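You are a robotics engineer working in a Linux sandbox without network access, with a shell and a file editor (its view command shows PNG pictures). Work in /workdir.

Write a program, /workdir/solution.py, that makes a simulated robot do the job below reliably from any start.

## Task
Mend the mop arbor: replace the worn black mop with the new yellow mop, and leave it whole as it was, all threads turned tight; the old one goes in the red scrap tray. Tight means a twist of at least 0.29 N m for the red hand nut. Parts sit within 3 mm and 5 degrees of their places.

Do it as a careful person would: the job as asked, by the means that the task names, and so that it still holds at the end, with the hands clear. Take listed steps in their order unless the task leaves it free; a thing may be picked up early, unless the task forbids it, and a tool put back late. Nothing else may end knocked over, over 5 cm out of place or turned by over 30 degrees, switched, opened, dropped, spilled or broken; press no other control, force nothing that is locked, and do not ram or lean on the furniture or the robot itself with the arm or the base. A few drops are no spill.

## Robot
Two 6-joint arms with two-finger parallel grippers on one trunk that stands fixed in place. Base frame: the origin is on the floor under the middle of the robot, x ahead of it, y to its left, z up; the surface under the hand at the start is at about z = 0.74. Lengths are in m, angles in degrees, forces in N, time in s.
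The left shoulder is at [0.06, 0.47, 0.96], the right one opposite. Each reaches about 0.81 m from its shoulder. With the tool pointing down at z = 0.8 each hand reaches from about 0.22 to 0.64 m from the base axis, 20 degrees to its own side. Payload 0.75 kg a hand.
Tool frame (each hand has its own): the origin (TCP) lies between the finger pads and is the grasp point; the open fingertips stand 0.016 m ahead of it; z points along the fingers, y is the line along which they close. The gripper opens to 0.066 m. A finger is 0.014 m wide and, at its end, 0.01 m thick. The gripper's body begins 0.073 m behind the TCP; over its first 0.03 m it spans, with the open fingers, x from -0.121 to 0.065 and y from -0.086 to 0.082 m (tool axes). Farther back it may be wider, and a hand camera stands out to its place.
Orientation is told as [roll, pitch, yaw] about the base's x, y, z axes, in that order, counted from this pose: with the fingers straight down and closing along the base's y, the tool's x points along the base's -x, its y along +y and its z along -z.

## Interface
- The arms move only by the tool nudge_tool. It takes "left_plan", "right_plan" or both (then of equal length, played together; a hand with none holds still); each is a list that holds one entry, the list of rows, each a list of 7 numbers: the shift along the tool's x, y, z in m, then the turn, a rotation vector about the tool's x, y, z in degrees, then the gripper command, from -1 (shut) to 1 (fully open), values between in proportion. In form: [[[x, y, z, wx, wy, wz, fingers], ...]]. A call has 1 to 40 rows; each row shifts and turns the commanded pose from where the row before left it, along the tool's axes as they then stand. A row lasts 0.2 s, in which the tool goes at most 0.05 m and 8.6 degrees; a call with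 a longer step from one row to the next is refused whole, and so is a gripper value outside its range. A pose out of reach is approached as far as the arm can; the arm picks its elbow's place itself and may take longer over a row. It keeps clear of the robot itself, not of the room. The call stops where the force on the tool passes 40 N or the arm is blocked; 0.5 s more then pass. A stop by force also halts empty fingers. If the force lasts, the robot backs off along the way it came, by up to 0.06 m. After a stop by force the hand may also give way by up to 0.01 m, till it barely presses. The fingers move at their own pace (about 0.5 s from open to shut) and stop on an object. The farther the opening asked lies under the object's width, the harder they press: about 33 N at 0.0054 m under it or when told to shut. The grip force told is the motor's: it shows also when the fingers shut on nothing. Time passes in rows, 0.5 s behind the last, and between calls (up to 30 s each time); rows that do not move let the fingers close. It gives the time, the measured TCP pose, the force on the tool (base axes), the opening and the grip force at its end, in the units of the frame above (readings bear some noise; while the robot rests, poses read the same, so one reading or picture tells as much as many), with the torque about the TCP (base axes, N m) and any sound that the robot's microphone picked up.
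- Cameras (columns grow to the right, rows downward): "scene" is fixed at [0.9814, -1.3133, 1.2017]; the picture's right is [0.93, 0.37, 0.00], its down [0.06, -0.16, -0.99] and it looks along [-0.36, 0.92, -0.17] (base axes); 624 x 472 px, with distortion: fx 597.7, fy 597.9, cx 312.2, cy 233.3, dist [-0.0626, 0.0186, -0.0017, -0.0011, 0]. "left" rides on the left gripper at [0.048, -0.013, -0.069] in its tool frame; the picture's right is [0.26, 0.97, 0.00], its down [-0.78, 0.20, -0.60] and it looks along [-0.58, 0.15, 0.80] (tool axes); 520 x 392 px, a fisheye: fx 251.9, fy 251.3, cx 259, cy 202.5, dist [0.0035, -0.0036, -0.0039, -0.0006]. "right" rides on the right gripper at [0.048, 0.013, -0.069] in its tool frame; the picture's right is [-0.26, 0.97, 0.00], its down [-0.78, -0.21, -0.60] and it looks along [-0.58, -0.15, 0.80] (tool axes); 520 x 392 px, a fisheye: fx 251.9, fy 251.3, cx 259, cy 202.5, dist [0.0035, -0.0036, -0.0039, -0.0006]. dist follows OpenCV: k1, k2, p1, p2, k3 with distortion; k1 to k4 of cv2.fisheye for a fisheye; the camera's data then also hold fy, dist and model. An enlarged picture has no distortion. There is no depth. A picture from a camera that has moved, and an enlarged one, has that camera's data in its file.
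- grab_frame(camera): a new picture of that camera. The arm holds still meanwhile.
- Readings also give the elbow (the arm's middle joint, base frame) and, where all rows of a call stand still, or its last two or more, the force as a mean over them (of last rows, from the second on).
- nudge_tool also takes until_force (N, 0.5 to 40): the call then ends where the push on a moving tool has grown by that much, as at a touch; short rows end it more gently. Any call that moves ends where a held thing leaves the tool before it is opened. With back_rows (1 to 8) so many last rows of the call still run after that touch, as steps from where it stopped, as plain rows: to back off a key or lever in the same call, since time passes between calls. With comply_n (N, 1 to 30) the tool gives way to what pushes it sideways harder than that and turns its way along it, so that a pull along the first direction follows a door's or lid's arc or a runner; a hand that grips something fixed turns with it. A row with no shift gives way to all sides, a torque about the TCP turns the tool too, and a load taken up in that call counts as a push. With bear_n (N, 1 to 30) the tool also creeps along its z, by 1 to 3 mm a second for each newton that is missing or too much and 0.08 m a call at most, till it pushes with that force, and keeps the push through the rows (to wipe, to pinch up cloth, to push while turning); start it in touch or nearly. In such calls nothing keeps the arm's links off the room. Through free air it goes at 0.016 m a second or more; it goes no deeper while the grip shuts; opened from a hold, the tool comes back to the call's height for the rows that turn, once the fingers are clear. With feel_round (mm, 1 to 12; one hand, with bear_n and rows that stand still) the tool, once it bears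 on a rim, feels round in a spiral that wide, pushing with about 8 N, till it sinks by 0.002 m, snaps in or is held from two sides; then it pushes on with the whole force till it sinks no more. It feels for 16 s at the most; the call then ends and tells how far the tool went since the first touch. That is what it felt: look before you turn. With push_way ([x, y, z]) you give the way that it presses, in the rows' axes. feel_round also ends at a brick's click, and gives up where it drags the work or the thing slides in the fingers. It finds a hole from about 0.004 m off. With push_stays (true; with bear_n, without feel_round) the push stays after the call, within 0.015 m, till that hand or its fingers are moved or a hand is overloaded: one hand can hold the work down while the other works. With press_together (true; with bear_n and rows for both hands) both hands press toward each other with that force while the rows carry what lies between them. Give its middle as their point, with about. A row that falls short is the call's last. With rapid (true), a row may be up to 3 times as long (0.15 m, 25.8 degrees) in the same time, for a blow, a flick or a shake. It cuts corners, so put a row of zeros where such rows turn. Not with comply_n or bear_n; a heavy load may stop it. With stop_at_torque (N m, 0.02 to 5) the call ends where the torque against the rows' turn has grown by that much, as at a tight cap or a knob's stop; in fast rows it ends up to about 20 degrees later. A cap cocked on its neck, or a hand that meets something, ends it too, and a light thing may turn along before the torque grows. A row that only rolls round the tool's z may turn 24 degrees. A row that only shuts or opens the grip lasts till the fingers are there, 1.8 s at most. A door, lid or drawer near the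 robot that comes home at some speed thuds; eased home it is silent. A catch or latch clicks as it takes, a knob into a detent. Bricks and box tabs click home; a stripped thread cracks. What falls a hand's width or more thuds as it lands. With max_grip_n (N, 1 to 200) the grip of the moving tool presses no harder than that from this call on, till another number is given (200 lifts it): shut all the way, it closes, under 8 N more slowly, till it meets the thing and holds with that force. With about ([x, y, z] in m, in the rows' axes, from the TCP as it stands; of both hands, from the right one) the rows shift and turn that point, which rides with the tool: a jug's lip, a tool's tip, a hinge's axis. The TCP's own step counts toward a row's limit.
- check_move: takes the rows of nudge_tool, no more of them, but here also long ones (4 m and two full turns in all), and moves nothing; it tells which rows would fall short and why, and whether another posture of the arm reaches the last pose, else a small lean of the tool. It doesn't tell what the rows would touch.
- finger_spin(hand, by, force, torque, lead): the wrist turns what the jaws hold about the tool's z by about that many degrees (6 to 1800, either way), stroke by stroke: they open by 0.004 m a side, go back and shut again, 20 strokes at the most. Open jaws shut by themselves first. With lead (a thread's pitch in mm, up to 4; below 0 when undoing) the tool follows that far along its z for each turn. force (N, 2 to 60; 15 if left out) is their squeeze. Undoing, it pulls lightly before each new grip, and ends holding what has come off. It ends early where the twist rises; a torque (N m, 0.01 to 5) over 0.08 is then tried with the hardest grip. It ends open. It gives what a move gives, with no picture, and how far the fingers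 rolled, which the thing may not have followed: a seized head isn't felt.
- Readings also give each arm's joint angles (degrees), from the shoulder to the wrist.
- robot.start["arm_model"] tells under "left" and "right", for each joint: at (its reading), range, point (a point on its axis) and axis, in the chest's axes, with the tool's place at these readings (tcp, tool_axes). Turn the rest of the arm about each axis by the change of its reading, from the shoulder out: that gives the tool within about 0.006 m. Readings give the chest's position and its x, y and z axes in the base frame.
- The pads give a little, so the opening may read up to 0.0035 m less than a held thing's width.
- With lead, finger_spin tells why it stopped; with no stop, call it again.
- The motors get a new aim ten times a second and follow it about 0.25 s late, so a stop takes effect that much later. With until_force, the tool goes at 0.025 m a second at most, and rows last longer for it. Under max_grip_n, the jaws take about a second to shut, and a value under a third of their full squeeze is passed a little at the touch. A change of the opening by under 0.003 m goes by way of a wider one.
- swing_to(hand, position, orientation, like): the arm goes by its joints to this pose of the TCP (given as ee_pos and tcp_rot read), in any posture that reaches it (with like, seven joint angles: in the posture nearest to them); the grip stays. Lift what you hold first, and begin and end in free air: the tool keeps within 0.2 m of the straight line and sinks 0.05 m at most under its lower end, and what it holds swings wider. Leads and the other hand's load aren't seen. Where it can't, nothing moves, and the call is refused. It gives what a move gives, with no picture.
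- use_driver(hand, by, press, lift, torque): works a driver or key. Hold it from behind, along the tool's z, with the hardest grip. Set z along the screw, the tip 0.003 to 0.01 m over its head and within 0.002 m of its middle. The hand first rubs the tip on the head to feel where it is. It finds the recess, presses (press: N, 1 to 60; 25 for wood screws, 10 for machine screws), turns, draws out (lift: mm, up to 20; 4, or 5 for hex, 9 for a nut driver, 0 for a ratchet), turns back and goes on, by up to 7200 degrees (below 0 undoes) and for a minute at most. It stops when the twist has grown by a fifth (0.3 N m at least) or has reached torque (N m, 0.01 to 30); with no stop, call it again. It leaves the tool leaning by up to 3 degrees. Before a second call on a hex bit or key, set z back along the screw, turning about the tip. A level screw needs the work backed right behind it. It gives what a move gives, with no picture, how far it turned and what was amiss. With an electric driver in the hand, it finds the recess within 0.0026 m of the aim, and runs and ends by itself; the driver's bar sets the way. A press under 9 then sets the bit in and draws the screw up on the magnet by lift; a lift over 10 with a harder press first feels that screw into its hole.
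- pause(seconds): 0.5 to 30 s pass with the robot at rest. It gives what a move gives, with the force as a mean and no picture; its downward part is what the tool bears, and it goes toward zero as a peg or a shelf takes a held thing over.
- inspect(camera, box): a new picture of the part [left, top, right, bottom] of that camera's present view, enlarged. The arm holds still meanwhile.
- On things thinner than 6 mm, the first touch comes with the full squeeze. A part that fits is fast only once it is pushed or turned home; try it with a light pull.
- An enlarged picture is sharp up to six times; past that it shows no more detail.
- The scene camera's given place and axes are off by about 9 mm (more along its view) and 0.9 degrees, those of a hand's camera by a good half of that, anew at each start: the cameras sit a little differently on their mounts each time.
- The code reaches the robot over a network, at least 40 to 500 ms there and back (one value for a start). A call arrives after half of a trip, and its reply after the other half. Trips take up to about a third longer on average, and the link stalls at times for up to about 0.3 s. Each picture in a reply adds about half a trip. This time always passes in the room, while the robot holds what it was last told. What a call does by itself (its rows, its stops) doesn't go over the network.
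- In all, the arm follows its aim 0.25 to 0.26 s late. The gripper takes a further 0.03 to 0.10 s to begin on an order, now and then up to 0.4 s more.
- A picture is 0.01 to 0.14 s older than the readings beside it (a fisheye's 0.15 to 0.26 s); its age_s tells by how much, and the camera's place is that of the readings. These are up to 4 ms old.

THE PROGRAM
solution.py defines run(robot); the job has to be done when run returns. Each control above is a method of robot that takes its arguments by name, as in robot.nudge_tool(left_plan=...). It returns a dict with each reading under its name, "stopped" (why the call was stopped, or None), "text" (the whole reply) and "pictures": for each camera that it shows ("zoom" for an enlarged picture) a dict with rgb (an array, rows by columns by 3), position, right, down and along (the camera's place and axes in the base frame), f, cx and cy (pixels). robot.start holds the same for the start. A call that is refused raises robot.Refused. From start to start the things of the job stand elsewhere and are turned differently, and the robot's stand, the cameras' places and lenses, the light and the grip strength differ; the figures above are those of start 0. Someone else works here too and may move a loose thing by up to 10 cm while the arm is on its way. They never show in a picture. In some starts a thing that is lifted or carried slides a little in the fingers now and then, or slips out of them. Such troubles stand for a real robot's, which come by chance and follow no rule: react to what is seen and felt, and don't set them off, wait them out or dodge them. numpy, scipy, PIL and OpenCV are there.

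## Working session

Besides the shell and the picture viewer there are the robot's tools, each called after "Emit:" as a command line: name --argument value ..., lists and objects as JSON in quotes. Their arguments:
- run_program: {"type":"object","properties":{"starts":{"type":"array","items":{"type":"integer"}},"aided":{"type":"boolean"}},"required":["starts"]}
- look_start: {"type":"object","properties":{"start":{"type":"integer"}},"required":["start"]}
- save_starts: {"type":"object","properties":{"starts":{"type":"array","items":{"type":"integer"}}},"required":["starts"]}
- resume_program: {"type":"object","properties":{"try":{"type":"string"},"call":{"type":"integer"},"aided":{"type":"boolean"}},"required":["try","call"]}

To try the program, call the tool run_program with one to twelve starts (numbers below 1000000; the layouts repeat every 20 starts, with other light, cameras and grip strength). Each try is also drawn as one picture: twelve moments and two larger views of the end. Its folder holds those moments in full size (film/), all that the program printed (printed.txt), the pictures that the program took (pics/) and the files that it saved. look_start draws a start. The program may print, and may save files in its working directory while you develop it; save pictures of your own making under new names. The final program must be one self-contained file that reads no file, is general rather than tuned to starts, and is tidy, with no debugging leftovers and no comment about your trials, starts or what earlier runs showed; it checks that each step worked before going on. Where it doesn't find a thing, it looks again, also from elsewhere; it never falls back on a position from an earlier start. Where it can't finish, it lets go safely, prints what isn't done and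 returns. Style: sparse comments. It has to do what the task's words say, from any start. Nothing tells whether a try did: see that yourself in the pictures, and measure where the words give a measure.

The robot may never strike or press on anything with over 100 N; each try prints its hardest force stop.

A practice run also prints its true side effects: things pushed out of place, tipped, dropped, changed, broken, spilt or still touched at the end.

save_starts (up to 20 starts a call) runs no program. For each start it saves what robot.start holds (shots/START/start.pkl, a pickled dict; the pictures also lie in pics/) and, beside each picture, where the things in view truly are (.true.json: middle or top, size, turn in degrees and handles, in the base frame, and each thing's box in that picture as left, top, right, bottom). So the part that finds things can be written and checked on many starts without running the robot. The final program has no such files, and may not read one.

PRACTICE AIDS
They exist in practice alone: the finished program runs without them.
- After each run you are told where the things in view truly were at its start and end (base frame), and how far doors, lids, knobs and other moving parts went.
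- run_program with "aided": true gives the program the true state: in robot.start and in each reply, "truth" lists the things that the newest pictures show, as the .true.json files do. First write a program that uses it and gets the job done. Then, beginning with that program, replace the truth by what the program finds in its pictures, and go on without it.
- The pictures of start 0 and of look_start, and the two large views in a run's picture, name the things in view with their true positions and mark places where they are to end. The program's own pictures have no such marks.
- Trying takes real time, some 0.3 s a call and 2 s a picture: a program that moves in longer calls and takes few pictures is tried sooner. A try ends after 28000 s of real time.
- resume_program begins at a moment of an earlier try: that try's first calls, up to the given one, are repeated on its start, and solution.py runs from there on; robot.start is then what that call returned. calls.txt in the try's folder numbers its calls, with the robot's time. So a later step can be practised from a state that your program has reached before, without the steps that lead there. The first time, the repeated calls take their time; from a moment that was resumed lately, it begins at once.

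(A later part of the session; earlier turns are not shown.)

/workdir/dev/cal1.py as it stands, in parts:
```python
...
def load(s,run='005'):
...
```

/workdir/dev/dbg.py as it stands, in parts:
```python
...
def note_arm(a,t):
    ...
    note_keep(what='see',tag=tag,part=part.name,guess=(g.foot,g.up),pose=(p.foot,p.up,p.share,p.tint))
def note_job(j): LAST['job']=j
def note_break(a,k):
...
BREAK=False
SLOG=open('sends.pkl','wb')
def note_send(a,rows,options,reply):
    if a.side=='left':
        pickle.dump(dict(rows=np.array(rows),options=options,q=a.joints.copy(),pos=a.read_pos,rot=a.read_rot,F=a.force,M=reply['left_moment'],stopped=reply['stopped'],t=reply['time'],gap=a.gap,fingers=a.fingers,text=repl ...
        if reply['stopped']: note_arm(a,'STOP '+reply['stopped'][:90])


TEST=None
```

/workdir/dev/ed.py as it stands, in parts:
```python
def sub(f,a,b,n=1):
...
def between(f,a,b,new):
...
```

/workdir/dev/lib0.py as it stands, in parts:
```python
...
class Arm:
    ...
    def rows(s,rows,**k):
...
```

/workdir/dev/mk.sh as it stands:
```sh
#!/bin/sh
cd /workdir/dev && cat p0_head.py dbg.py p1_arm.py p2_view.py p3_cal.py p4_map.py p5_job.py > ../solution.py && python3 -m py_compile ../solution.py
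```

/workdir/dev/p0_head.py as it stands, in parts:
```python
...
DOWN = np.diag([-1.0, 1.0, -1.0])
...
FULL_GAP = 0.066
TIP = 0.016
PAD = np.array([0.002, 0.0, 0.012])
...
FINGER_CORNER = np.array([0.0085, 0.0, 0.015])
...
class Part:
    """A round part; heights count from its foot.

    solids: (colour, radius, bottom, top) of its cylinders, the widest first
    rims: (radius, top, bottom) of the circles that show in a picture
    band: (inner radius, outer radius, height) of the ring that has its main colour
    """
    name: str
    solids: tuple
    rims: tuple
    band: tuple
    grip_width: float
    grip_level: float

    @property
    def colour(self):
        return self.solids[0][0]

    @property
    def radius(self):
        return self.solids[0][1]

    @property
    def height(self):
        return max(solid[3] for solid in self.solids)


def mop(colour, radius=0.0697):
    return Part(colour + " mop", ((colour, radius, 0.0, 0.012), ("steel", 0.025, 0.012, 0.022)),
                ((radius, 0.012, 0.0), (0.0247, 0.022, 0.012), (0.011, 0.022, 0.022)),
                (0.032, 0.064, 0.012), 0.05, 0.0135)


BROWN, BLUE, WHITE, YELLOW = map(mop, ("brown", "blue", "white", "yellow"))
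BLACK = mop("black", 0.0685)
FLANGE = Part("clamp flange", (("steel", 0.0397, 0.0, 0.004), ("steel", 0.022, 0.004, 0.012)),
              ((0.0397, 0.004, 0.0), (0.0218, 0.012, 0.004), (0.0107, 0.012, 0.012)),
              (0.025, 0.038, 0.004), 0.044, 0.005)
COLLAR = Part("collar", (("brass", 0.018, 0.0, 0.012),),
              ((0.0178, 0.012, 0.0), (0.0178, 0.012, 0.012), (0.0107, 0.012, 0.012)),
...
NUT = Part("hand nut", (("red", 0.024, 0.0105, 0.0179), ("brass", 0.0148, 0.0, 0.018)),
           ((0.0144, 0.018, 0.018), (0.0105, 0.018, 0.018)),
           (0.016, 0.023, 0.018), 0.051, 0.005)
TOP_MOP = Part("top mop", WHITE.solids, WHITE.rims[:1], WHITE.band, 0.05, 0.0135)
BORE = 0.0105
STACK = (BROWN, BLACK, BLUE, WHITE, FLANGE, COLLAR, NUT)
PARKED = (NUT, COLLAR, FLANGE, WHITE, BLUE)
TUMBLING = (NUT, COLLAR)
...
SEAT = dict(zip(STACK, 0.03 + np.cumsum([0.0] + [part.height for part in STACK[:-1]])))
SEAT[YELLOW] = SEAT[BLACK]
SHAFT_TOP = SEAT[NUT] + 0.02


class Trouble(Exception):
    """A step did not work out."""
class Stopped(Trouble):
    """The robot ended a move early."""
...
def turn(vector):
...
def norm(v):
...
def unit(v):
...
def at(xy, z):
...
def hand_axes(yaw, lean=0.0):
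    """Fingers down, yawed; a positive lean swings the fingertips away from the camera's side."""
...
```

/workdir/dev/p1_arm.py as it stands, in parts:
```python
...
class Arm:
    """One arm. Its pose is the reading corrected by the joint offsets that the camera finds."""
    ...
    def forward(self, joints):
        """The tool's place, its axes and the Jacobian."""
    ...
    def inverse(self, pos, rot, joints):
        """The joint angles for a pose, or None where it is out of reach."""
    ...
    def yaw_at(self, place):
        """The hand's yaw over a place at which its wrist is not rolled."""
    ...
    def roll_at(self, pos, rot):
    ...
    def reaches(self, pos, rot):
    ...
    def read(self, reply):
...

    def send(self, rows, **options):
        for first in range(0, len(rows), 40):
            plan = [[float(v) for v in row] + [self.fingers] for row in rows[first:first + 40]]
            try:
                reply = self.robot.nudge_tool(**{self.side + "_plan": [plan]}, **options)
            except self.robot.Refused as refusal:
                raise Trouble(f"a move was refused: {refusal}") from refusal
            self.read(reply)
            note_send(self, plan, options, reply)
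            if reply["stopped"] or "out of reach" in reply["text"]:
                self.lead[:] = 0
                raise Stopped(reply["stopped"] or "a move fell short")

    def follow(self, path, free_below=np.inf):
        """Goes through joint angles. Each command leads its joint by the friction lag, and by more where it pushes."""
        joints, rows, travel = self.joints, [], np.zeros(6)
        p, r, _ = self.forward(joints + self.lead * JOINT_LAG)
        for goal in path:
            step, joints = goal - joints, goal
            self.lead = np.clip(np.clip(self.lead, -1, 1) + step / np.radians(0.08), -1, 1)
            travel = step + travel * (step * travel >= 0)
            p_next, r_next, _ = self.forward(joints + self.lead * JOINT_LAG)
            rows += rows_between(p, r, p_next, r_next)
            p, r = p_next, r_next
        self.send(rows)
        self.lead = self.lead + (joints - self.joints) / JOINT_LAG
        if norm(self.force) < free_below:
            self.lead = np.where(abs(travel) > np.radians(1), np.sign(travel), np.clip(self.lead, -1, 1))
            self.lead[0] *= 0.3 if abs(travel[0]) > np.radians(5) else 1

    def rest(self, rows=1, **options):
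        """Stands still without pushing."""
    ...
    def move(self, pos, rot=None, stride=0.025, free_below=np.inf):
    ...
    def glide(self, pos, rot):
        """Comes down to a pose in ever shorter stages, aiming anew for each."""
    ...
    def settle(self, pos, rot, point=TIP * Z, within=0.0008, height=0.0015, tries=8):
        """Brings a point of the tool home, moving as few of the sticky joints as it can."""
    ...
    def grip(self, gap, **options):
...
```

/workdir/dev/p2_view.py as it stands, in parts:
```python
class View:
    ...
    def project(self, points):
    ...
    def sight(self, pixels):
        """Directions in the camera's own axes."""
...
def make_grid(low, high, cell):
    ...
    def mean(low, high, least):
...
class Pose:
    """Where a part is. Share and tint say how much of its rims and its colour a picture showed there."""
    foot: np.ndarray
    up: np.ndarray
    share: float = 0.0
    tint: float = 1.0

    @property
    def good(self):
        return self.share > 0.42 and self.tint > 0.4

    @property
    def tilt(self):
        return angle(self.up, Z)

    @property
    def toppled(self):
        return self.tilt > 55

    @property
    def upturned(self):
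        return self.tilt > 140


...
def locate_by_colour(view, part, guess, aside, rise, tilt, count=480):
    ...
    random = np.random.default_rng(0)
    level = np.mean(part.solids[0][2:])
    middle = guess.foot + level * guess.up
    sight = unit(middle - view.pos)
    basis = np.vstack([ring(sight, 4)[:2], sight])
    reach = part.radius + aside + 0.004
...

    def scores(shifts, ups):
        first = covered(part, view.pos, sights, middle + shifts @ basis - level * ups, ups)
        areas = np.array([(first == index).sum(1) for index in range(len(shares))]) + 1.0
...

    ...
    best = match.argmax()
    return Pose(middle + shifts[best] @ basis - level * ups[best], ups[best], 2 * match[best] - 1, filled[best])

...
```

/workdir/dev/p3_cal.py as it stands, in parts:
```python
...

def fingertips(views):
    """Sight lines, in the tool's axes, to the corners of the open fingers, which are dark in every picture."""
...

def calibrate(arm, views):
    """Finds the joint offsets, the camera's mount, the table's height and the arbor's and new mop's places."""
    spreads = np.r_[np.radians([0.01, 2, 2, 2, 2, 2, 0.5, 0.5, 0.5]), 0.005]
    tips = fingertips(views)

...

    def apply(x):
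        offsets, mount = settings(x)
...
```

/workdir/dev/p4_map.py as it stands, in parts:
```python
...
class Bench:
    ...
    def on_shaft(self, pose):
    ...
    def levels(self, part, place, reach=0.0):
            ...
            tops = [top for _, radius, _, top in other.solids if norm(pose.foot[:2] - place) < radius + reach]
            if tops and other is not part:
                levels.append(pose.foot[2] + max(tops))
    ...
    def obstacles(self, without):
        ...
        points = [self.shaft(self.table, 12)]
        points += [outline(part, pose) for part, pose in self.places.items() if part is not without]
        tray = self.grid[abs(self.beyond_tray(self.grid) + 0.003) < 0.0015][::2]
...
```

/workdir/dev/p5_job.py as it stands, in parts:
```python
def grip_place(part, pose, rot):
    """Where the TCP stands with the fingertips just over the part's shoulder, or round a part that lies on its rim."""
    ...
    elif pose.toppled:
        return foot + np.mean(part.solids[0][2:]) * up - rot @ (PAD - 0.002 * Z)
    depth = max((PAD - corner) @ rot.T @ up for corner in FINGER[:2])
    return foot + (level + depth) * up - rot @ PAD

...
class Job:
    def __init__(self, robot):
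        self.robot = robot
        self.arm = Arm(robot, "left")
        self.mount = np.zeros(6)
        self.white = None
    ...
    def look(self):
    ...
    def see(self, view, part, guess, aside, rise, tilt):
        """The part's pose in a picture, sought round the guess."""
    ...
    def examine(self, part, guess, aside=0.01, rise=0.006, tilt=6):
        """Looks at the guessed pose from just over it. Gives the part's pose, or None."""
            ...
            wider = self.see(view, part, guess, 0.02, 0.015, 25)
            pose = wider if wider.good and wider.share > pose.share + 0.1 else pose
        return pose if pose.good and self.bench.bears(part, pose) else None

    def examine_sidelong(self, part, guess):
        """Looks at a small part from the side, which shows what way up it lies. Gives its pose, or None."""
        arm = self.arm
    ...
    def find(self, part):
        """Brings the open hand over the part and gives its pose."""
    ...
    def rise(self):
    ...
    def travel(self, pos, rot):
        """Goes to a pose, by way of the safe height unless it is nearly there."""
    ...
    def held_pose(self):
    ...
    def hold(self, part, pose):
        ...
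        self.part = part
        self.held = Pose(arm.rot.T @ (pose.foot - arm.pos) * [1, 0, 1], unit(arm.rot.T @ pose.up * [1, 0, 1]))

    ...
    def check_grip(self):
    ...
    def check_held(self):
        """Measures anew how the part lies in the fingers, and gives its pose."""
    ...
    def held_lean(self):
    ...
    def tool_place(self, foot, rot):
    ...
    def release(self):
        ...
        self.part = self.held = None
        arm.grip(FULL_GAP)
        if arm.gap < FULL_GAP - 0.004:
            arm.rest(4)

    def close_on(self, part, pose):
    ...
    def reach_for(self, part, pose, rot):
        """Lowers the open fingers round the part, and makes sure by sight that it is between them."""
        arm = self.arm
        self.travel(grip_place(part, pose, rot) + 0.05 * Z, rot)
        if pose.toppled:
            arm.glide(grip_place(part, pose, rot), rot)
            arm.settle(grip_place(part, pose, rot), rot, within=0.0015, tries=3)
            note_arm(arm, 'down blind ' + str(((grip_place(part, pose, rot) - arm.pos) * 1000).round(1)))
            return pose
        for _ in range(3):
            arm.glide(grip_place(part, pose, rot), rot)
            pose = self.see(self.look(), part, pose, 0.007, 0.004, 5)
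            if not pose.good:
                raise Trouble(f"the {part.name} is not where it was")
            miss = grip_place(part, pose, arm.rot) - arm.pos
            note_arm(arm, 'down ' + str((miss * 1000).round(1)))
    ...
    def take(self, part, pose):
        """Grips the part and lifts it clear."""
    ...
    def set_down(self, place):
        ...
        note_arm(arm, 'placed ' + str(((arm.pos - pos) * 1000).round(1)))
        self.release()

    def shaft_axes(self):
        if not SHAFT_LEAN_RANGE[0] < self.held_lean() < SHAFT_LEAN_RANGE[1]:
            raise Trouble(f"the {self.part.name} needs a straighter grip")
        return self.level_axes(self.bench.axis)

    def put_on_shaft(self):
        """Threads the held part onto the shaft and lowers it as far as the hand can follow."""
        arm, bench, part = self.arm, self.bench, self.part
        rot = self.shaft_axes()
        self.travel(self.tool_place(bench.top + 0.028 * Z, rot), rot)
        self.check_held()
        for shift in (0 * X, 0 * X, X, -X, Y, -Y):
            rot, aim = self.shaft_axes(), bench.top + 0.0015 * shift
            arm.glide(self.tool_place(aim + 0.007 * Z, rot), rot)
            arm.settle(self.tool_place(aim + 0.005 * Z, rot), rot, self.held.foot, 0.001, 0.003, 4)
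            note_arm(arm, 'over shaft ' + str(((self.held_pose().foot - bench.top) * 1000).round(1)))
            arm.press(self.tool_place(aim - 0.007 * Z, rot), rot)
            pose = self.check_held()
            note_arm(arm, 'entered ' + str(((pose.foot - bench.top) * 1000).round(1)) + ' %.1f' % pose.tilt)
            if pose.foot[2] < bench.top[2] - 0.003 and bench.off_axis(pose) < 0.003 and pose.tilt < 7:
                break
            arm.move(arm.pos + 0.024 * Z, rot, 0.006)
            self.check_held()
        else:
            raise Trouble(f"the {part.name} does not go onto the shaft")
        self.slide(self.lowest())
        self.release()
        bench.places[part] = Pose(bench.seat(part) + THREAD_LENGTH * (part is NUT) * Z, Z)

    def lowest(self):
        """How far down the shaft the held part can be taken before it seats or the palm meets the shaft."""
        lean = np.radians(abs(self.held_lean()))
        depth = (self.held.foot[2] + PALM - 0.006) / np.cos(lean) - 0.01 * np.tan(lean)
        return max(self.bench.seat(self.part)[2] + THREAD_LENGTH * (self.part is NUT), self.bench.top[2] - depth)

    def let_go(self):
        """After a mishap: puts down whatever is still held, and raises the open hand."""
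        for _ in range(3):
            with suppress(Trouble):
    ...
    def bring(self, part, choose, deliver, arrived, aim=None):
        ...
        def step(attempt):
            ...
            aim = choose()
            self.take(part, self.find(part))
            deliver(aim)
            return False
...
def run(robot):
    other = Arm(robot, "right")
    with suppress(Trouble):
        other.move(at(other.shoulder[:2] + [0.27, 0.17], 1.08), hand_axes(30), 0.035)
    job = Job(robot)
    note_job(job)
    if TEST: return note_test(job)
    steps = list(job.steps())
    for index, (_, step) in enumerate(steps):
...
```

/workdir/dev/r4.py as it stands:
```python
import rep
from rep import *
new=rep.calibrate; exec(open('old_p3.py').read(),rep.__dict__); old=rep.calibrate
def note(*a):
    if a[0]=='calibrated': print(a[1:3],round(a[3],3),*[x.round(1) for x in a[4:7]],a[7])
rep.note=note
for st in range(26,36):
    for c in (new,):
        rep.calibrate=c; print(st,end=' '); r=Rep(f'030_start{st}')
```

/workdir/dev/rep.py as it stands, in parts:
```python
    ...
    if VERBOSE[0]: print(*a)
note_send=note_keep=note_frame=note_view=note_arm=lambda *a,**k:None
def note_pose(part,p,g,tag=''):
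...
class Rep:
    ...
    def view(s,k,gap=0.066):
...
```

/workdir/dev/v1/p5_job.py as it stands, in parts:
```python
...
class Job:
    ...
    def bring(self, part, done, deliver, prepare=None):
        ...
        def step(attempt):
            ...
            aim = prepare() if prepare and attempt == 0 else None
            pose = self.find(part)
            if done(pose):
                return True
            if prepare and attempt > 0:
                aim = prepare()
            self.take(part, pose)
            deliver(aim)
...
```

```bash
cd /workdir/dev; mkdir -p v3; cp p*.py v3/; PYTHONPATH=. python3 - <<'E'
from ed import *
f='p0_head.py'
sub(f,'''main colour
    """''','''main colour
    aside: how far beside its axis it is gripped
    """''')
sub(f,'''    grip_level: float

''','''    grip_level: float
    aside: float = 0.0

    def __eq__(self, other):
        return isinstance(other, Part) and self.name == other.name

    def __hash__(self):
        return hash(self.name)

''')
sub(f,'''        return max(solid[3] for solid in self.solids)

''','''        return max(solid[3] for solid in self.solids)

    @property
    def waist(self):
        return np.mean(self.solids[0][2:])

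    @property
    def underside(self):
        """The part as it lies on its hub, to be pinched between its bore and its rim."""
        top, width = self.height, self.radius - BORE
        solids = tuple((colour, radius, top - high, top - low) for colour, radius, low, high in self.solids)
        rims = ((self.radius, top, solids[0][2]), (CHAMFER, top, top))
        return Part(self.name, solids, rims, (*self.band[:2], top), width + 0.001, top - 0.008, BORE + width / 2)

''')
sub(f,'BORE = 0.0105\n','BORE, CHAMFER = 0.0105, 0.0125\n')
sub(f,'SHAFT_TOP = SEAT[NUT] + 0.02\n','SHAFT_TOP = SEAT[NUT] + 0.02\nHANDOVER_HEIGHT = 0.28\n')

f='p1_arm.py'
between(f,'    def send(self','    def follow','''    def call(self, control, **arguments):
        try:
            reply = control(**arguments)
        except self.robot.Refused as refusal:
            raise Trouble(f"a move was refused: {refusal}") from refusal
        self.read(reply)
        note_send(self, arguments, reply)
        if reply["stopped"] or "out of reach" in reply["text"]:
            self.lead[:] = 0
            raise Stopped(reply["stopped"] or "a move fell short")

    def send(self, rows, **options):
        for first in range(0, len(rows), 40):
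            plan = [[float(v) for v in row] + [self.fingers] for row in rows[first:first + 40]]
            self.call(self.robot.nudge_tool, **{self.side + "_plan": [plan]}, **options)

    def swing(self, joints):
        """Changes the arm's posture in free air."""
        pos, rot, _ = self.forward(joints)
        orientation = Rotation.from_matrix(rot @ DOWN).as_euler("xyz", degrees=True)
        like = np.zeros(7)
        like[self.used] = np.degrees(joints)
        self.lead[:] = 0
        self.call(self.robot.swing_to, hand=self.side, position=pos.tolist(), orientation=orientation.tolist(),
                  like=like.tolist())

''')
between('dbg.py','def note_send','TEST=None','''def note_send(a,arguments,reply):
    if reply['stopped']: note_arm(a,'STOP '+a.side+' '+reply['stopped'][:90])


''')
sub('dbg.py',"SLOG=open('sends.pkl','wb')\n","")

f='p2_view.py'
sub(f,'''    tint: float = 1.0
''','''    tint: float = 1.0
    on_hub: bool = False
''')
sub(f,'''    level = np.mean(part.solids[0][2:])
    middle = guess.foot + level * guess.up
''','''    middle = guess.foot + part.waist * guess.up
''')
sub(f,'- level * ups, ups)','- part.waist * ups, ups)')
sub(f,'- level * ups[best]','- part.waist * ups[best]')

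f='p3_cal.py'
between(f,'def fingertips','def calibrate','''def fingertips(view, light, pos, rot, gap):
    """Sight lines to the corners of a hand's open fingers, which stand dark against the light."""
    pixels = []
    for side in (-1, 1):
        corner = FINGER_CORNER + side * gap / 2 * Y
        pixel, inward = view.project(pos + [corner, corner + 0.002 * (side * Y - X - Z)] @ rot.T)
        grid = make_grid(pixel - 45, pixel + 45, 0.25).astype(np.float32)
        patch = cv2.remap(light, grid, None, cv2.INTER_LINEAR, borderMode=cv2.BORDER_REPLICATE)
        dark = grid[patch <= np.percentile(patch, [1, 60]).mean()]
        pixels.append(dark[np.argsort(dark @ (pixel - inward))[-6:]].mean(0))
    return view.sight(np.array(pixels)) @ view.rot.T


def midway(sights, span):
    """The middle between two points that lie on the sight lines and that far apart."""
    return np.linalg.lstsq(sights.T * [-1, 1], span, rcond=None)[0] @ sights / 2


''')
between(f,'    tips = fingertips(views)','    def apply','''    first, brightest = views[0], np.max([view.smooth.max(2) for view in views], 0)
    tips = fingertips(first, brightest, first.tool_pos, first.tool_rot, first.gap) @ first.tool_rot

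    def settings(x):
        values = x[:10] * spreads
        camera = FINGER_CORNER - midway(tips @ turn(values[6:9]).T, first.gap * Y)
        return values[:6], np.r_[camera - first.mount_pos, values[6:9]]

''')

f='p4_map.py'
sub(f,'if tops and other is not part:','if tops and other != part:')
sub(f,'if part is not without]','if part != without]')

f='p5_job.py'
sub(f,'foot + np.mean(part.solids[0][2:]) * up','foot + part.waist * up')
sub(f,'return foot + (level + depth) * up - rot @ PAD','return foot + (level + depth) * up - rot @ (PAD - part.aside * Y)')
sub(f,'''        self.arm = Arm(robot, "left")
''','''        self.arm, self.other = Arm(robot, "left"), Arm(robot, "right")
        self.opening = FULL_GAP
''')
sub(f,'''            pose = wider if wider.good and wider.share > pose.share + 0.1 else pose
        return pose if''','''            pose = wider if wider.good and wider.share > pose.share + 0.1 else pose
        if pose.share < 0.7 and part not in TUMBLING and not part.aside and not self.bench.on_shaft(guess):
            under = self.see(view, part.underside, guess, 0.02, 0.015, 25)
            pose = replace(under, on_hub=True) if under.good and under.share > pose.share + 0.15 else pose
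        return pose if''')
sub(f,'''        self.held = Pose(arm.rot.T @ (pose.foot - arm.pos) * [1, 0, 1], unit(arm.rot.T @ pose.up * [1, 0, 1]))''',
'''        foot = arm.rot.T @ (pose.foot - arm.pos) * [1, 0, 1] - part.aside * Y
        self.held = Pose(foot, unit(arm.rot.T @ pose.up * [1, 0, 1]))''')
sub(f,'''        arm.grip(FULL_GAP)
        if arm.gap < FULL_GAP - 0.004:
            arm.rest(4)
''','''        arm.grip(self.opening)
        if arm.gap < self.opening - 0.004:
            arm.rest(4)

    def open_to(self, opening):
        if opening != self.opening:
            self.opening = opening
            self.release()
''')
sub(f,'''        self.travel(grip_place(part, pose, rot) + 0.05 * Z, rot)
        if pose.toppled:''','''        self.travel(grip_place(part, pose, rot) + 0.05 * Z, rot)
        if part.aside:
            self.open_to(min(FULL_GAP, part.grip_width + 0.009))
        if pose.toppled:''')
sub(f,'''        for _ in range(3):
            arm.glide(grip_place(part, pose, rot), rot)
''','''        for _ in range(3):
            if part.aside:
                arm.glide(grip_place(part, pose, rot) + 0.013 * Z, rot)
                arm.settle(grip_place(part, pose, rot) + 0.011 * Z, rot, tries=4)
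            arm.glide(grip_place(part, pose, rot), rot)
''')
sub(f,'''                self.release()
                self.rise()
                return
''','''                self.release()
                self.rise()
                self.open_to(FULL_GAP)
                return

    # Turning a part over

    def find_other_hand(self, pos, rot):
        """Brings the other hand to a pose under the camera. Gives how far it truly is from where it is read."""
        other, way = self.other, rot[:, 2]
        self.travel(pos + 0.065 * Z - 0.01 * way, hand_axes(other.yaw_at(pos)))
        other.move(pos, rot)
        other.settle(pos, rot, within=0.002, tries=3)
        views = []
        for gap in (0, FULL_GAP):
            other.grip(gap)
            other.rest(2)
            views.append(self.look())
        shut, opened = (view.smooth.max(2) + 10 for view in views)
        sights = fingertips(views[1], opened / shut, other.pos, other.rot, other.gap)
        error = views[1].pos + midway(sights, other.gap * other.rot[:, 1]) - other.pos - other.rot @ FINGER_CORNER
        note('other', error * 1000, sights @ other.rot, other.pos - pos, np.degrees(other.joints))
        if norm(error) > 0.035:
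            raise Trouble("the other hand is not seen where it should be")
        return error

    def pass_over(self, edge, rot, error):
        """Holds the part's rim out to the other hand, which takes it."""
        arm, other, part, way = self.arm, self.other, self.part, rot[:, 2]
        foot = edge + error + (TIP + part.solids[1][1] + max(0.004, part.radius - 0.055)) * way - part.waist * Z
        for height in (0.02, 0.0):
            axes = hand_axes(other.yaw_at(edge), self.held_lean())
            self.travel(self.tool_place(foot + height * Z, axes), axes)
            self.check_held()
        arm.settle(self.tool_place(foot, axes), axes, self.held.foot, 0.0015, 0.001)
        other.grip(0.04)
        for back in (0.045, 0.0):
            other.move(edge - back * way, rot, 0.015)
            other.settle(edge - back * way, rot, within=0.0015, height=0.001, tries=5)
        note_arm(other, 'other in ' + str(((other.pos - edge) * 1000).round(1)) + str(((self.held_pose().foot - foot) * 1000).round(1)))
        note_look(self)
        self.check_grip()
        other.grip(0)
        other.rest(2)
        note_arm(other, 'other shut')
        note_look(self)
        if other.gap < 0.001:
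            raise Trouble(f"the other hand did not close on the {part.name}")
        pose = self.held_pose()
        self.release()
        arm.move(arm.pos + 0.012 * Z, None, 0.004)
        arm.move(arm.pos + (part.radius + 0.01) * Z, None, 0.02)
        self.open_to(FULL_GAP)
        return pose

    def take_back(self, part, pose):
        """Takes the part out of the other hand."""
        rot = hand_axes(self.other.yaw_at(pose.foot))
        for _ in range(3):
            with suppress(Trouble):
                self.travel(grip_place(part, pose, rot) + 0.05 * Z, rot)
                seen = self.see(self.look(), part, pose, 0.012, 0.008, 15)
                self.close_on(part, self.reach_for(part, seen if seen.good else pose, rot))
                return
            self.release()
        raise Trouble(f"the {part.name} was not handed back")

    def turn_over(self, before, after, pose):
        """Fetches the part; the other hand takes it by the rim, rolls it over and hands it back."""
        other, bench, parked = self.other, self.bench, self.other.joints
        yaw = other.yaw_at(bench.axis)
        level, edge = hand_axes(yaw, 90), at(bench.axis, bench.table + HANDOVER_HEIGHT)
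        rolled = {roll: level @ turn(np.radians(roll) * Z) for roll in (165, 90, 0, -90)}
        waiting = edge - 0.22 * level[:, 2]
        other.swing(other.inverse(waiting, rolled[90], np.radians([yaw, 0, 40, 0, -50, 90])))
        try:
            other.move(waiting, rolled[165])
            error = self.find_other_hand(edge, rolled[165])
            other.move(waiting, rolled[165])
            other.move(waiting, rolled[90])
            pose = self.examine(before, pose)
            if pose is None:
                raise Trouble(f"the {before.name} is not where it was")
            self.take(before, pose)
            pose = self.pass_over(edge, rolled[90], error)
            for roll in (0, -90):
                other.move(edge, rolled[roll])
            other.settle(edge, rolled[-90], within=0.002, tries=3)
            note_arm(other, 'rolled')
            self.take_back(after, Pose(pose.foot + (before.waist - after.waist) * Z, Z))
        finally:
            other.grip(0.04)
            other.rest(2)
            other.move(waiting)
            other.swing(parked)
        self.check_held()
''')
sub(f,'''            self.take(part, self.find(part))
''','''            pose = self.find(part)
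            if pose.on_hub:
                self.turn_over(part.underside, part, pose)
            else:
                self.take(part, pose)
''')
sub(f,'''    other = Arm(robot, "right")
    with suppress(Trouble):
        other.move(at(other.shoulder[:2] + [0.27, 0.17], 1.08), hand_axes(30), 0.035)
    job = Job(robot)
''','''    job = Job(robot)
    with suppress(Trouble):
        job.other.move(at(job.other.shoulder[:2] + [0.27, 0.17], 1.08), hand_axes(30), 0.035)
''')
sub('dbg.py','def note_job','''def note_look(j):
    j.look(); r=j.robot.grab_frame(camera='right')
    for t in r.get('truth',[]):
        if 'flange' in t['name']: note('   truth',t.get('centre'),t.get('tilt'))
def note_job''')
E
sed -i 's/^note_send=note_keep/note_look=note_send=note_keep/' rep.py
cat > r8.py <<'E'
from rep import *
s=pickle.load(open('/workdir/shots/28/start.pkl','rb')); o=Arm(types.SimpleNamespace(start=s),'right'); a=Arm(types.SimpleNamespace(start=s),'left')
for ax in ((0.347,0.126),(0.347,0.176)):
    yaw=o.yaw_at(ax); level=hand_axes(yaw,90); edge=at(ax,1.02)
    for p in (edge-0.22*level[:,2],edge):
        for roll in (165,90,-90):
            q=o.inverse(p,level@turn(np.radians(roll)*Z),np.radians([yaw,0,40,0,-50,roll])); print(roll,np.degrees(q).round())
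    for p in (edge+0.065*Z,edge+0.042*level[:,2]+0.075*Z,edge+0.056*level[:,2]+0.11*Z): print(a.reaches(p,hand_axes(yaw)),a.roll_at(p,hand_axes(yaw)))
E
python3 r8.py; sed -i 's/range(26,36)/(27,30,26)/' r4.py; OMP_NUM_THREADS=1 python3 r4.py
```

```text
165 [ 64.   0. 143.  -0. -53. 165.]
90 [ 64.   0. 143.  -0. -53.  90.]
-90 [ 64.   0. 143.   0. -53. -90.]
165 [ 64.  32.  91.  -0. -33. 165.]
90 [ 64.  32.  91.  -0. -33.  90.]
-90 [ 64.  32.  91.   0. -33. -90.]
True 114.44883495923114
True 109.37493745073925
True 107.60610253507309
165 [ 66.   7. 133.  -0. -50. 165.]
90 [ 66.   7. 133.  -0. -50.  90.]
-90 [ 66.   7. 133.   0. -50. -90.]
165 [ 66.  40.  76.  -0. -26. 165.]
90 [ 66.  40.  76.  -0. -26.  90.]
-90 [ 66.  40.  76.   0. -26. -90.]
True 111.73601801057777
True 106.09958356770716
True 104.14103511617805
27 (16, 17) 0.232 [-0.   0.3 -0.1  0.8  1.2  1.2] [-2.4  4.1  2.3] [-0.4 -0.5  0.1] [0.3417 0.1243 0.8799]
30 (16, 16) 0.481 [ 0.   0.5 -0.7 -1.9  2.7  2.1] [ 0.4 -5.8 -3.4] [-0.3 -0.2 -0.2] [0.344  0.1279 0.8807]
26 (16, 17) 0.269 [ 0.   0.1 -0.2  2.7  2.4  0.3] [-11.1   2.5   8.6] [ 0.6 -0.1 -0.1] [0.3329 0.1195 0.8815]
```

```bash
cd /workdir; ls; ls dev; wc -l dev/p*.py; cat dev/mk.sh dev/mkt.sh; cat dev/final.py
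```

```text
__pycache__
dev
pics
runs
shots
solution.py
start0
arm.py
boxfit.py
brief.py
cal1.py
cal2.py
crops.py
dbg.py
e1.py
e2.py
e3.py
e4.py
e5.py
e6.py
e7.py
e8.py
e_job.py
ed.py
final.py
final_v2.py
final_v3.py
fing.py
kin.py
lag.py
lag2.py
leaf.py
lib0.py
mk.sh
mkt.sh
mont.py
old_p3.py
old_p4.py
old_p5.py
p0_head.py
p1_arm.py
p2_view.py
p3_cal.py
p4_map.py
p5_job.py
r1.py
r2.py
r3.py
r4.py
r5.py
r6.py
r7.py
r8.py
rep.py
sees.py
st.py
summ.py
t1.py
t10.py
t11.py
t12.py
t13.py
t14.py
t15.py
t16.py
t17.py
t18.py
t19.py
t2.py
t20.py
t21.py
t22.py
t3.py
t4.py
t5.py
t6.py
t7.py
t8.py
t9.py
tb.py
test_drop.py
test_tight.py
tips.pkl
tsum.py
v1
v3
x0.pkl
x3.pkl
x8.pkl
z0.pkl
z3.pkl
z8.pkl
  159 dev/p0_head.py
  195 dev/p1_arm.py
  377 dev/p2_view.py
   89 dev/p3_cal.py
  185 dev/p4_map.py
  785 dev/p5_job.py
 1790 total
#!/bin/sh
cd /workdir/dev && cat p0_head.py dbg.py p1_arm.py p2_view.py p3_cal.py p4_map.py p5_job.py > ../solution.py && python3 -m py_compile ../solution.py
#!/bin/sh
cd /workdir/dev && (cat p0_head.py dbg.py $1; echo "$2"; cat p1_arm.py p2_view.py p3_cal.py p4_map.py p5_job.py) > ../solution.py && python3 -m py_compile ../solution.py
import re
src=''.join(open(f'/workdir/dev/{n}.py').read().rstrip('\n')+'\n\n\n' for n in ['p0_head','p1_arm','p2_view','p3_cal','p4_map','p5_job']).rstrip('\n')+'\n'
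lines=[l for l in src.split('\n') if not re.match(r'\s*(note\w*\(|if TEST)',l)]
src='\n'.join(lines).replace('def step(attempt):','def step(_):')
assert 'note' not in src.replace('Notes',''), [l for l in lines if 'note' in l]
open('/workdir/solution.py','w').write(src)
compile(src,'s','exec')
print(len(lines),'lines; long:',[i+1 for i,l in enumerate(lines) if len(l)>120])
```

```bash
cd /workdir/dev; cat p0_head.py p1_arm.py
```

```text
"""Replace the worn mop on a polishing arbor, using the left arm and its hand camera."""
from contextlib import suppress
from dataclasses import dataclass, replace
from functools import lru_cache
from itertools import chain, product

import cv2
import numpy as np
from scipy.optimize import least_squares
from scipy.spatial.transform import Rotation

X, Y, Z = np.eye(3)
DOWN = np.diag([-1.0, 1.0, -1.0])
TABLE = 0.74
WORK_AREA = ((0.12, -0.15), (0.75, 0.87))
CELL = 0.003
TRAY_WIDTH, TRAY_HEIGHT, TRAY_FLOOR = 0.19, 0.03, 0.004
FULL_GAP = 0.066
TIP = 0.016
PAD = np.array([0.002, 0.0, 0.012])
PALM = 0.073
FINGER_CORNER = np.array([0.0085, 0.0, 0.015])
PITCH, THREAD_LENGTH = 0.0015, 0.006
TIGHTENING = 0.45
JOINT_LAG = np.radians([0.25, 0.7, 0.5, 0.25, 0.19, 0.3])
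JOINT_SLOP = np.radians([0.06, 0.14, 0.12, 0.2, 0.08, 0.1])
FINGER = np.array([[-0.002, 0.0, 0.016], [0.009, 0.0, 0.016], [0.009, 0.003, 0.016], [-0.002, 0.003, 0.016],
                   [-0.023, 0.004, -0.055], [0.022, 0.004, -0.055], [0.027, 0.006, -0.047], [0.027, 0.027, -0.047],
                   [-0.023, 0.028, -0.055], [0.02, 0.006, -0.075], [0.02, 0.028, -0.075], [-0.02, 0.006, -0.075]])
# Boxes in the tool's axes round the gripper's body, its camera, the open fingers and their tips.
HAND = np.array([[[-0.121, -0.086, -1.0], [0.065, 0.082, -PALM]], [[0.025, -0.04, -1.0], [0.072, 0.015, -0.055]],
                 [[-0.025, -0.062, -1.0], [0.027, 0.062, -0.035]], [[-0.006, -0.046, -1.0], [0.012, 0.046, TIP]]])
STAND_EDGE = (0.19, 0.87)


@dataclass(frozen=True)
class Part:
    """A round part; heights count from its foot.

    solids: (colour, radius, bottom, top) of its cylinders, the widest first
    rims: (radius, top, bottom) of the circles that show in a picture
    band: (inner radius, outer radius, height) of the ring that has its main colour
    aside: how far beside its axis it is gripped
    """
    name: str
    solids: tuple
    rims: tuple
    band: tuple
    grip_width: float
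    grip_level: float
    aside: float = 0.0

    def __eq__(self, other):
        return isinstance(other, Part) and self.name == other.name

    def __hash__(self):
        return hash(self.name)

    @property
    def colour(self):
        return self.solids[0][0]

    @property
    def radius(self):
        return self.solids[0][1]

    @property
    def height(self):
        return max(solid[3] for solid in self.solids)

    @property
    def waist(self):
        return np.mean(self.solids[0][2:])

    @property
    def underside(self):
        """The part as it lies on its hub, to be pinched between its bore and its rim."""
        top, width = self.height, self.radius - BORE
        solids = tuple((colour, radius, top - high, top - low) for colour, radius, low, high in self.solids)
        rims = ((self.radius, top, solids[0][2]), (CHAMFER, top, top))
        return Part(self.name, solids, rims, (*self.band[:2], top), width + 0.001, top - 0.008, BORE + width / 2)


def mop(colour, radius=0.0697):
    return Part(colour + " mop", ((colour, radius, 0.0, 0.012), ("steel", 0.025, 0.012, 0.022)),
                ((radius, 0.012, 0.0), (0.0247, 0.022, 0.012), (0.011, 0.022, 0.022)),
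                (0.032, 0.064, 0.012), 0.05, 0.0135)


BROWN, BLUE, WHITE, YELLOW = map(mop, ("brown", "blue", "white", "yellow"))
BLACK = mop("black", 0.0685)
FLANGE = Part("clamp flange", (("steel", 0.0397, 0.0, 0.004), ("steel", 0.022, 0.004, 0.012)),
              ((0.0397, 0.004, 0.0), (0.0218, 0.012, 0.004), (0.0107, 0.012, 0.012)),
              (0.025, 0.038, 0.004), 0.044, 0.005)
COLLAR = Part("collar", (("brass", 0.018, 0.0, 0.012),),
              ((0.0178, 0.012, 0.0), (0.0178, 0.012, 0.012), (0.0107, 0.012, 0.012)),
              (0.012, 0.017, 0.012), 0.036, 0.004)
NUT = Part("hand nut", (("red", 0.024, 0.0105, 0.0179), ("brass", 0.0148, 0.0, 0.018)),
           ((0.0144, 0.018, 0.018), (0.0105, 0.018, 0.018)),
           (0.016, 0.023, 0.018), 0.051, 0.005)
TOP_MOP = Part("top mop", WHITE.solids, WHITE.rims[:1], WHITE.band, 0.05, 0.0135)
BORE, CHAMFER = 0.0105, 0.0125
STACK = (BROWN, BLACK, BLUE, WHITE, FLANGE, COLLAR, NUT)
PARKED = (NUT, COLLAR, FLANGE, WHITE, BLUE)
TUMBLING = (NUT, COLLAR)
BLACK_LEAN = 28
GRIP_LEANS = (0, 10, -10, 20, -20, 28, -28, 36, -35, 46)
LEAN_RANGE = (-45, 58)
SHAFT_LEAN_RANGE = (-19, 38)
# The hand's height, roll and lean for the pictures of the arbor that calibrate the arm.
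ARBOR_VIEWS = ((1.02, 110, 0), (0.98, 55, 0), (0.98, -70, 0), (0.98, 0, 15), (0.98, 0, -18), (0.965, 0, 0))
ROLLS = (0, 30, -30, 60, -60, 90, -90, 120, -120)
SEAT = dict(zip(STACK, 0.03 + np.cumsum([0.0] + [part.height for part in STACK[:-1]])))
SEAT[YELLOW] = SEAT[BLACK]
SHAFT_TOP = SEAT[NUT] + 0.02
HANDOVER_HEIGHT = 0.28


class Trouble(Exception):
    """A step did not work out."""


class Stopped(Trouble):
    """The robot ended a move early."""


class OutOfReach(Trouble):
    """A move was not begun, since the arm cannot make it."""


def turn(vector):
    return Rotation.from_rotvec(vector).as_matrix()


def turn_of(matrix):
    return Rotation.from_matrix(matrix).as_rotvec()


def norm(v):
    return np.linalg.norm(v, axis=-1)


def unit(v):
    return v / np.maximum(norm(v), 1e-12)[..., None]


def at(xy, z):
    return np.array([xy[0], xy[1], z])


def angle(a, b):
    return np.degrees(np.arccos(np.clip(unit(a) @ unit(b), -1, 1)))


def hand_axes(yaw, lean=0.0):
    """Fingers down, yawed; a positive lean swings the fingertips away from the camera's side."""
    return turn(Z * np.radians(yaw)) @ turn(-Y * np.radians(lean)) @ DOWN


def rows_between(pos, rot, next_pos, next_rot):
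    shift, swing = rot.T @ (next_pos - pos), turn_of(rot.T @ next_rot)
    count = int(max(norm(shift) / 0.048, np.degrees(norm(swing)) / 8.4)) + 1
    return [np.r_[turn(-swing * i / count) @ shift, np.degrees(swing)] / count for i in range(count)]


class Arm:
    """One arm. Its pose is the reading corrected by the joint offsets that the camera finds."""

    def __init__(self, robot, side):
        self.robot, self.side = robot, side
        model = robot.start["arm_model"][side]
        chest, axes = np.array(robot.start["chest position"]), np.array(robot.start["chest axes"])
        self.used = [i for i, (low, high) in enumerate(model["range"]) if high > low]
        self.home = np.radians(model["at"])[self.used]
        self.limits = np.radians(model["range"])[self.used]
        self.points = chest + np.array(model["point"])[self.used] @ axes
        self.spins = unit(np.array(model["axis"])[self.used] @ axes)
        self.home_pos = chest + np.array(model["tcp"]) @ axes
        self.home_rot = Rotation.from_matrix((np.array(model["tool_axes"]) @ axes).T).as_matrix()
        self.shoulder = self.points[1]
        self.offsets = np.zeros(6)
        self.lead = np.zeros(6)
        self.fingers = 1.0
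        self.read(robot.start)

    def forward(self, joints):
        """The tool's place, its axes and the Jacobian."""
        rot, shift, spins, points = np.eye(3), np.zeros(3), [], []
        for step, spin, point in zip(turn(self.spins * (joints - self.home)[:, None]), self.spins, self.points):
            spins.append(rot @ spin)
            points.append(rot @ point + shift)
            shift, rot = shift + rot @ (point - step @ point), rot @ step
        pos = rot @ self.home_pos + shift
        return pos, rot @ self.home_rot, np.vstack([np.cross(spins, pos - np.array(points)).T, np.transpose(spins)])

    def inverse(self, pos, rot, joints):
        """The joint angles for a pose, or None where it is out of reach."""
        for _ in range(40):
            p, r, jacobian = self.forward(joints)
            miss = np.r_[pos - p, turn_of(rot @ r.T)]
            if norm(miss) < 1e-6:
                return joints
            step = np.linalg.solve(jacobian.T @ jacobian + 1e-7 * np.eye(6), jacobian.T @ miss)
            joints = joints + step * min(1.0, 0.3 / abs(step).max())
        return None

    def yaw_at(self, place):
        """The hand's yaw over a place at which its wrist is not rolled."""
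        return np.degrees(np.arctan2(place[1] - self.shoulder[1], place[0] - self.shoulder[0]))

    def roll_at(self, pos, rot):
        yaw = np.degrees(np.arctan2(-rot[0, 1], rot[1, 1]))
        return (yaw - self.yaw_at(pos) + 180) % 360 - 180

    def leeway(self, joints):
        """How many degrees the joints are from their ends."""
        joints = joints - self.offsets
        return np.degrees(np.minimum(joints - self.limits[:, 0], self.limits[:, 1] - joints).min())

    def reaches(self, pos, rot):
        joints = self.inverse(pos, rot, np.radians([-self.yaw_at(pos), 15, 85, 0, 80, self.roll_at(pos, rot)]))
        if joints is None or self.leeway(joints) < 4:
            return False
        # A straight elbow or a straight wrist would make the joints race.
        return joints[2] < np.radians(152) and joints[4] > np.radians(15)

    def read(self, reply):
        side = self.side
        self.reply = reply
        self.read_pos = np.array(reply[side + "_ee_pos"])
        self.read_rot = Rotation.from_euler("xyz", reply[side + "_tcp_rot"], degrees=True).as_matrix() @ DOWN
        coarse = np.radians(reply[side + "_joint angles"])[self.used]
        fine = self.inverse(self.read_pos, self.read_rot, coarse)
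        self.joints = coarse if fine is None or abs(fine - coarse).max() > 0.02 else fine
        self.gap = reply[side + "_finger_gap"]
        self.force = np.array(reply.get(side + "_mean force", reply[side + "_force"]))
        self.twist = -np.array(reply[side + "_moment"]) @ self.read_rot[:, 2]
        self.wrist = np.degrees(self.joints[5] + self.offsets[5])
        self.pos, self.rot, _ = self.forward(self.joints + self.offsets)

    def call(self, control, **arguments):
        try:
            reply = control(**arguments)
        except self.robot.Refused as refusal:
            raise Trouble(f"a move was refused: {refusal}") from refusal
        self.read(reply)
        note_send(self, arguments, reply)
        if reply["stopped"] or "out of reach" in reply["text"]:
            self.lead[:] = 0
            raise Stopped(reply["stopped"] or "a move fell short")

    def send(self, rows, **options):
        for first in range(0, len(rows), 40):
            plan = [[float(v) for v in row] + [self.fingers] for row in rows[first:first + 40]]
            self.call(self.robot.nudge_tool, **{self.side + "_plan": [plan]}, **options)

    def swing(self, joints):
        """Changes the arm's posture in free air."""
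        pos, rot, _ = self.forward(joints)
        orientation = Rotation.from_matrix(rot @ DOWN).as_euler("xyz", degrees=True)
        like = np.zeros(7)
        like[self.used] = np.degrees(joints)
        self.lead[:] = 0
        self.call(self.robot.swing_to, hand=self.side, position=pos.tolist(), orientation=orientation.tolist(),
                  like=like.tolist())

    def follow(self, path, free_below=np.inf):
        """Goes through joint angles. Each command leads its joint by the friction lag, and by more where it pushes."""
        joints, rows, travel = self.joints, [], np.zeros(6)
        p, r, _ = self.forward(joints + self.lead * JOINT_LAG)
        for goal in path:
            step, joints = goal - joints, goal
            self.lead = np.clip(np.clip(self.lead, -1, 1) + step / np.radians(0.08), -1, 1)
            travel = step + travel * (step * travel >= 0)
            p_next, r_next, _ = self.forward(joints + self.lead * JOINT_LAG)
            rows += rows_between(p, r, p_next, r_next)
            p, r = p_next, r_next
        self.send(rows)
        self.lead = self.lead + (joints - self.joints) / JOINT_LAG
        if norm(self.force) < free_below:
            self.lead = np.where(abs(travel) > np.radians(1), np.sign(travel), np.clip(self.lead, -1, 1))
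            self.lead[0] *= 0.3 if abs(travel[0]) > np.radians(5) else 1

    def rest(self, rows=1, **options):
        """Stands still without pushing."""
        before = self.joints
        p, r, _ = self.forward(before + self.lead * JOINT_LAG)
        self.send(rows_between(p, r, *self.forward(before)[:2]) + [np.zeros(6)] * (rows - 1), **options)
        self.lead = (before - self.joints) / JOINT_LAG

    def roll(self, degrees, pitch=0.0, step=22.0, **options):
        """Rolls clockwise as seen from above, following a thread of that pitch."""
        count, before = int(abs(degrees) / step) + 1, self.joints
        self.send([[0, 0, pitch * degrees / 360 / count, 0, 0, degrees / count]] * count, **options)
        self.lead = np.r_[(self.lead + (before - self.joints) / JOINT_LAG)[:5], -np.sign(degrees)]

    def line(self, pos, rot, stride):
        swing = turn_of(self.rot.T @ rot)
        count = int(max(1, np.ceil(norm(pos - self.pos) / stride), np.ceil(np.degrees(norm(swing)) / 6.0)))
        joints, path = self.joints + self.offsets, []
        for share in np.arange(1, count + 1) / count:
            joints = self.inverse(self.pos + share * (pos - self.pos), self.rot @ turn(share * swing), joints)
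            if joints is None or self.leeway(joints) < -1:
                raise OutOfReach("a pose is out of reach")
            path.append(joints - self.offsets)
        return path

    def move(self, pos, rot=None, stride=0.025, free_below=np.inf):
        self.follow(self.line(pos, self.rot if rot is None else rot, stride), free_below)

    def press(self, pos, rot=None):
        """A slow move that may end in touch."""
        self.move(pos, rot, 0.003, 0)

    def glide(self, pos, rot):
        """Comes down to a pose in ever shorter stages, aiming anew for each."""
        for height in (0.03, 0.015, 0.006):
            if self.pos[2] - pos[2] > height + 0.004:
                self.move(pos + height * Z, rot, 0.008)
        self.move(pos, rot, 0.004)

    def settle(self, pos, rot, point=TIP * Z, within=0.0008, height=0.0015, tries=8):
        """Brings a point of the tool home, moving as few of the sticky joints as it can."""
        goal = pos + rot @ point
        for _ in range(tries):
            lever = self.rot @ point
            miss = np.r_[goal - self.pos - lever, turn_of(rot @ self.rot.T)]
            scale = np.array([within, within, height, 0.014, 0.014, 0.05])
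            if max(norm(miss[:2]) / within, abs(miss[2]) / height, norm(miss[3:5]) / 0.016) < 1:
                return True
            if norm(miss[:3]) > 0.006 or norm(miss[3:]) > 0.05:
                self.move(pos, rot, 0.012)
                continue
            jacobian = self.forward(self.joints + self.offsets)[2]
            jacobian[:3] += np.cross(jacobian[3:].T, lever).T
            best = None
            for choice in range(63, 0, -1):
                free = (choice >> np.arange(6)) % 2 == 1
                step = np.zeros(6)
                step[free] = np.linalg.lstsq(jacobian[:, free] / scale[:, None], miss / scale, rcond=None)[0]
                slop = JOINT_SLOP * free * np.where(step * self.lead > 0, 1.0, 1.6)
                cost = (((jacobian @ step - miss) / scale) ** 2).sum() + ((jacobian * slop / scale[:, None]) ** 2).sum()
                if best is None or cost < best[0] and abs(step).max() < 0.05:
                    best = cost, step
            self.follow([self.joints + best[1]] * 2)
        return False

    def grip(self, gap, **options):
        if abs(self.lead).max() > 1.2:
            self.rest()
        self.fingers = float(np.clip(2 * gap / FULL_GAP - 1, -1, 1))
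        self.rest(2, **options)
```

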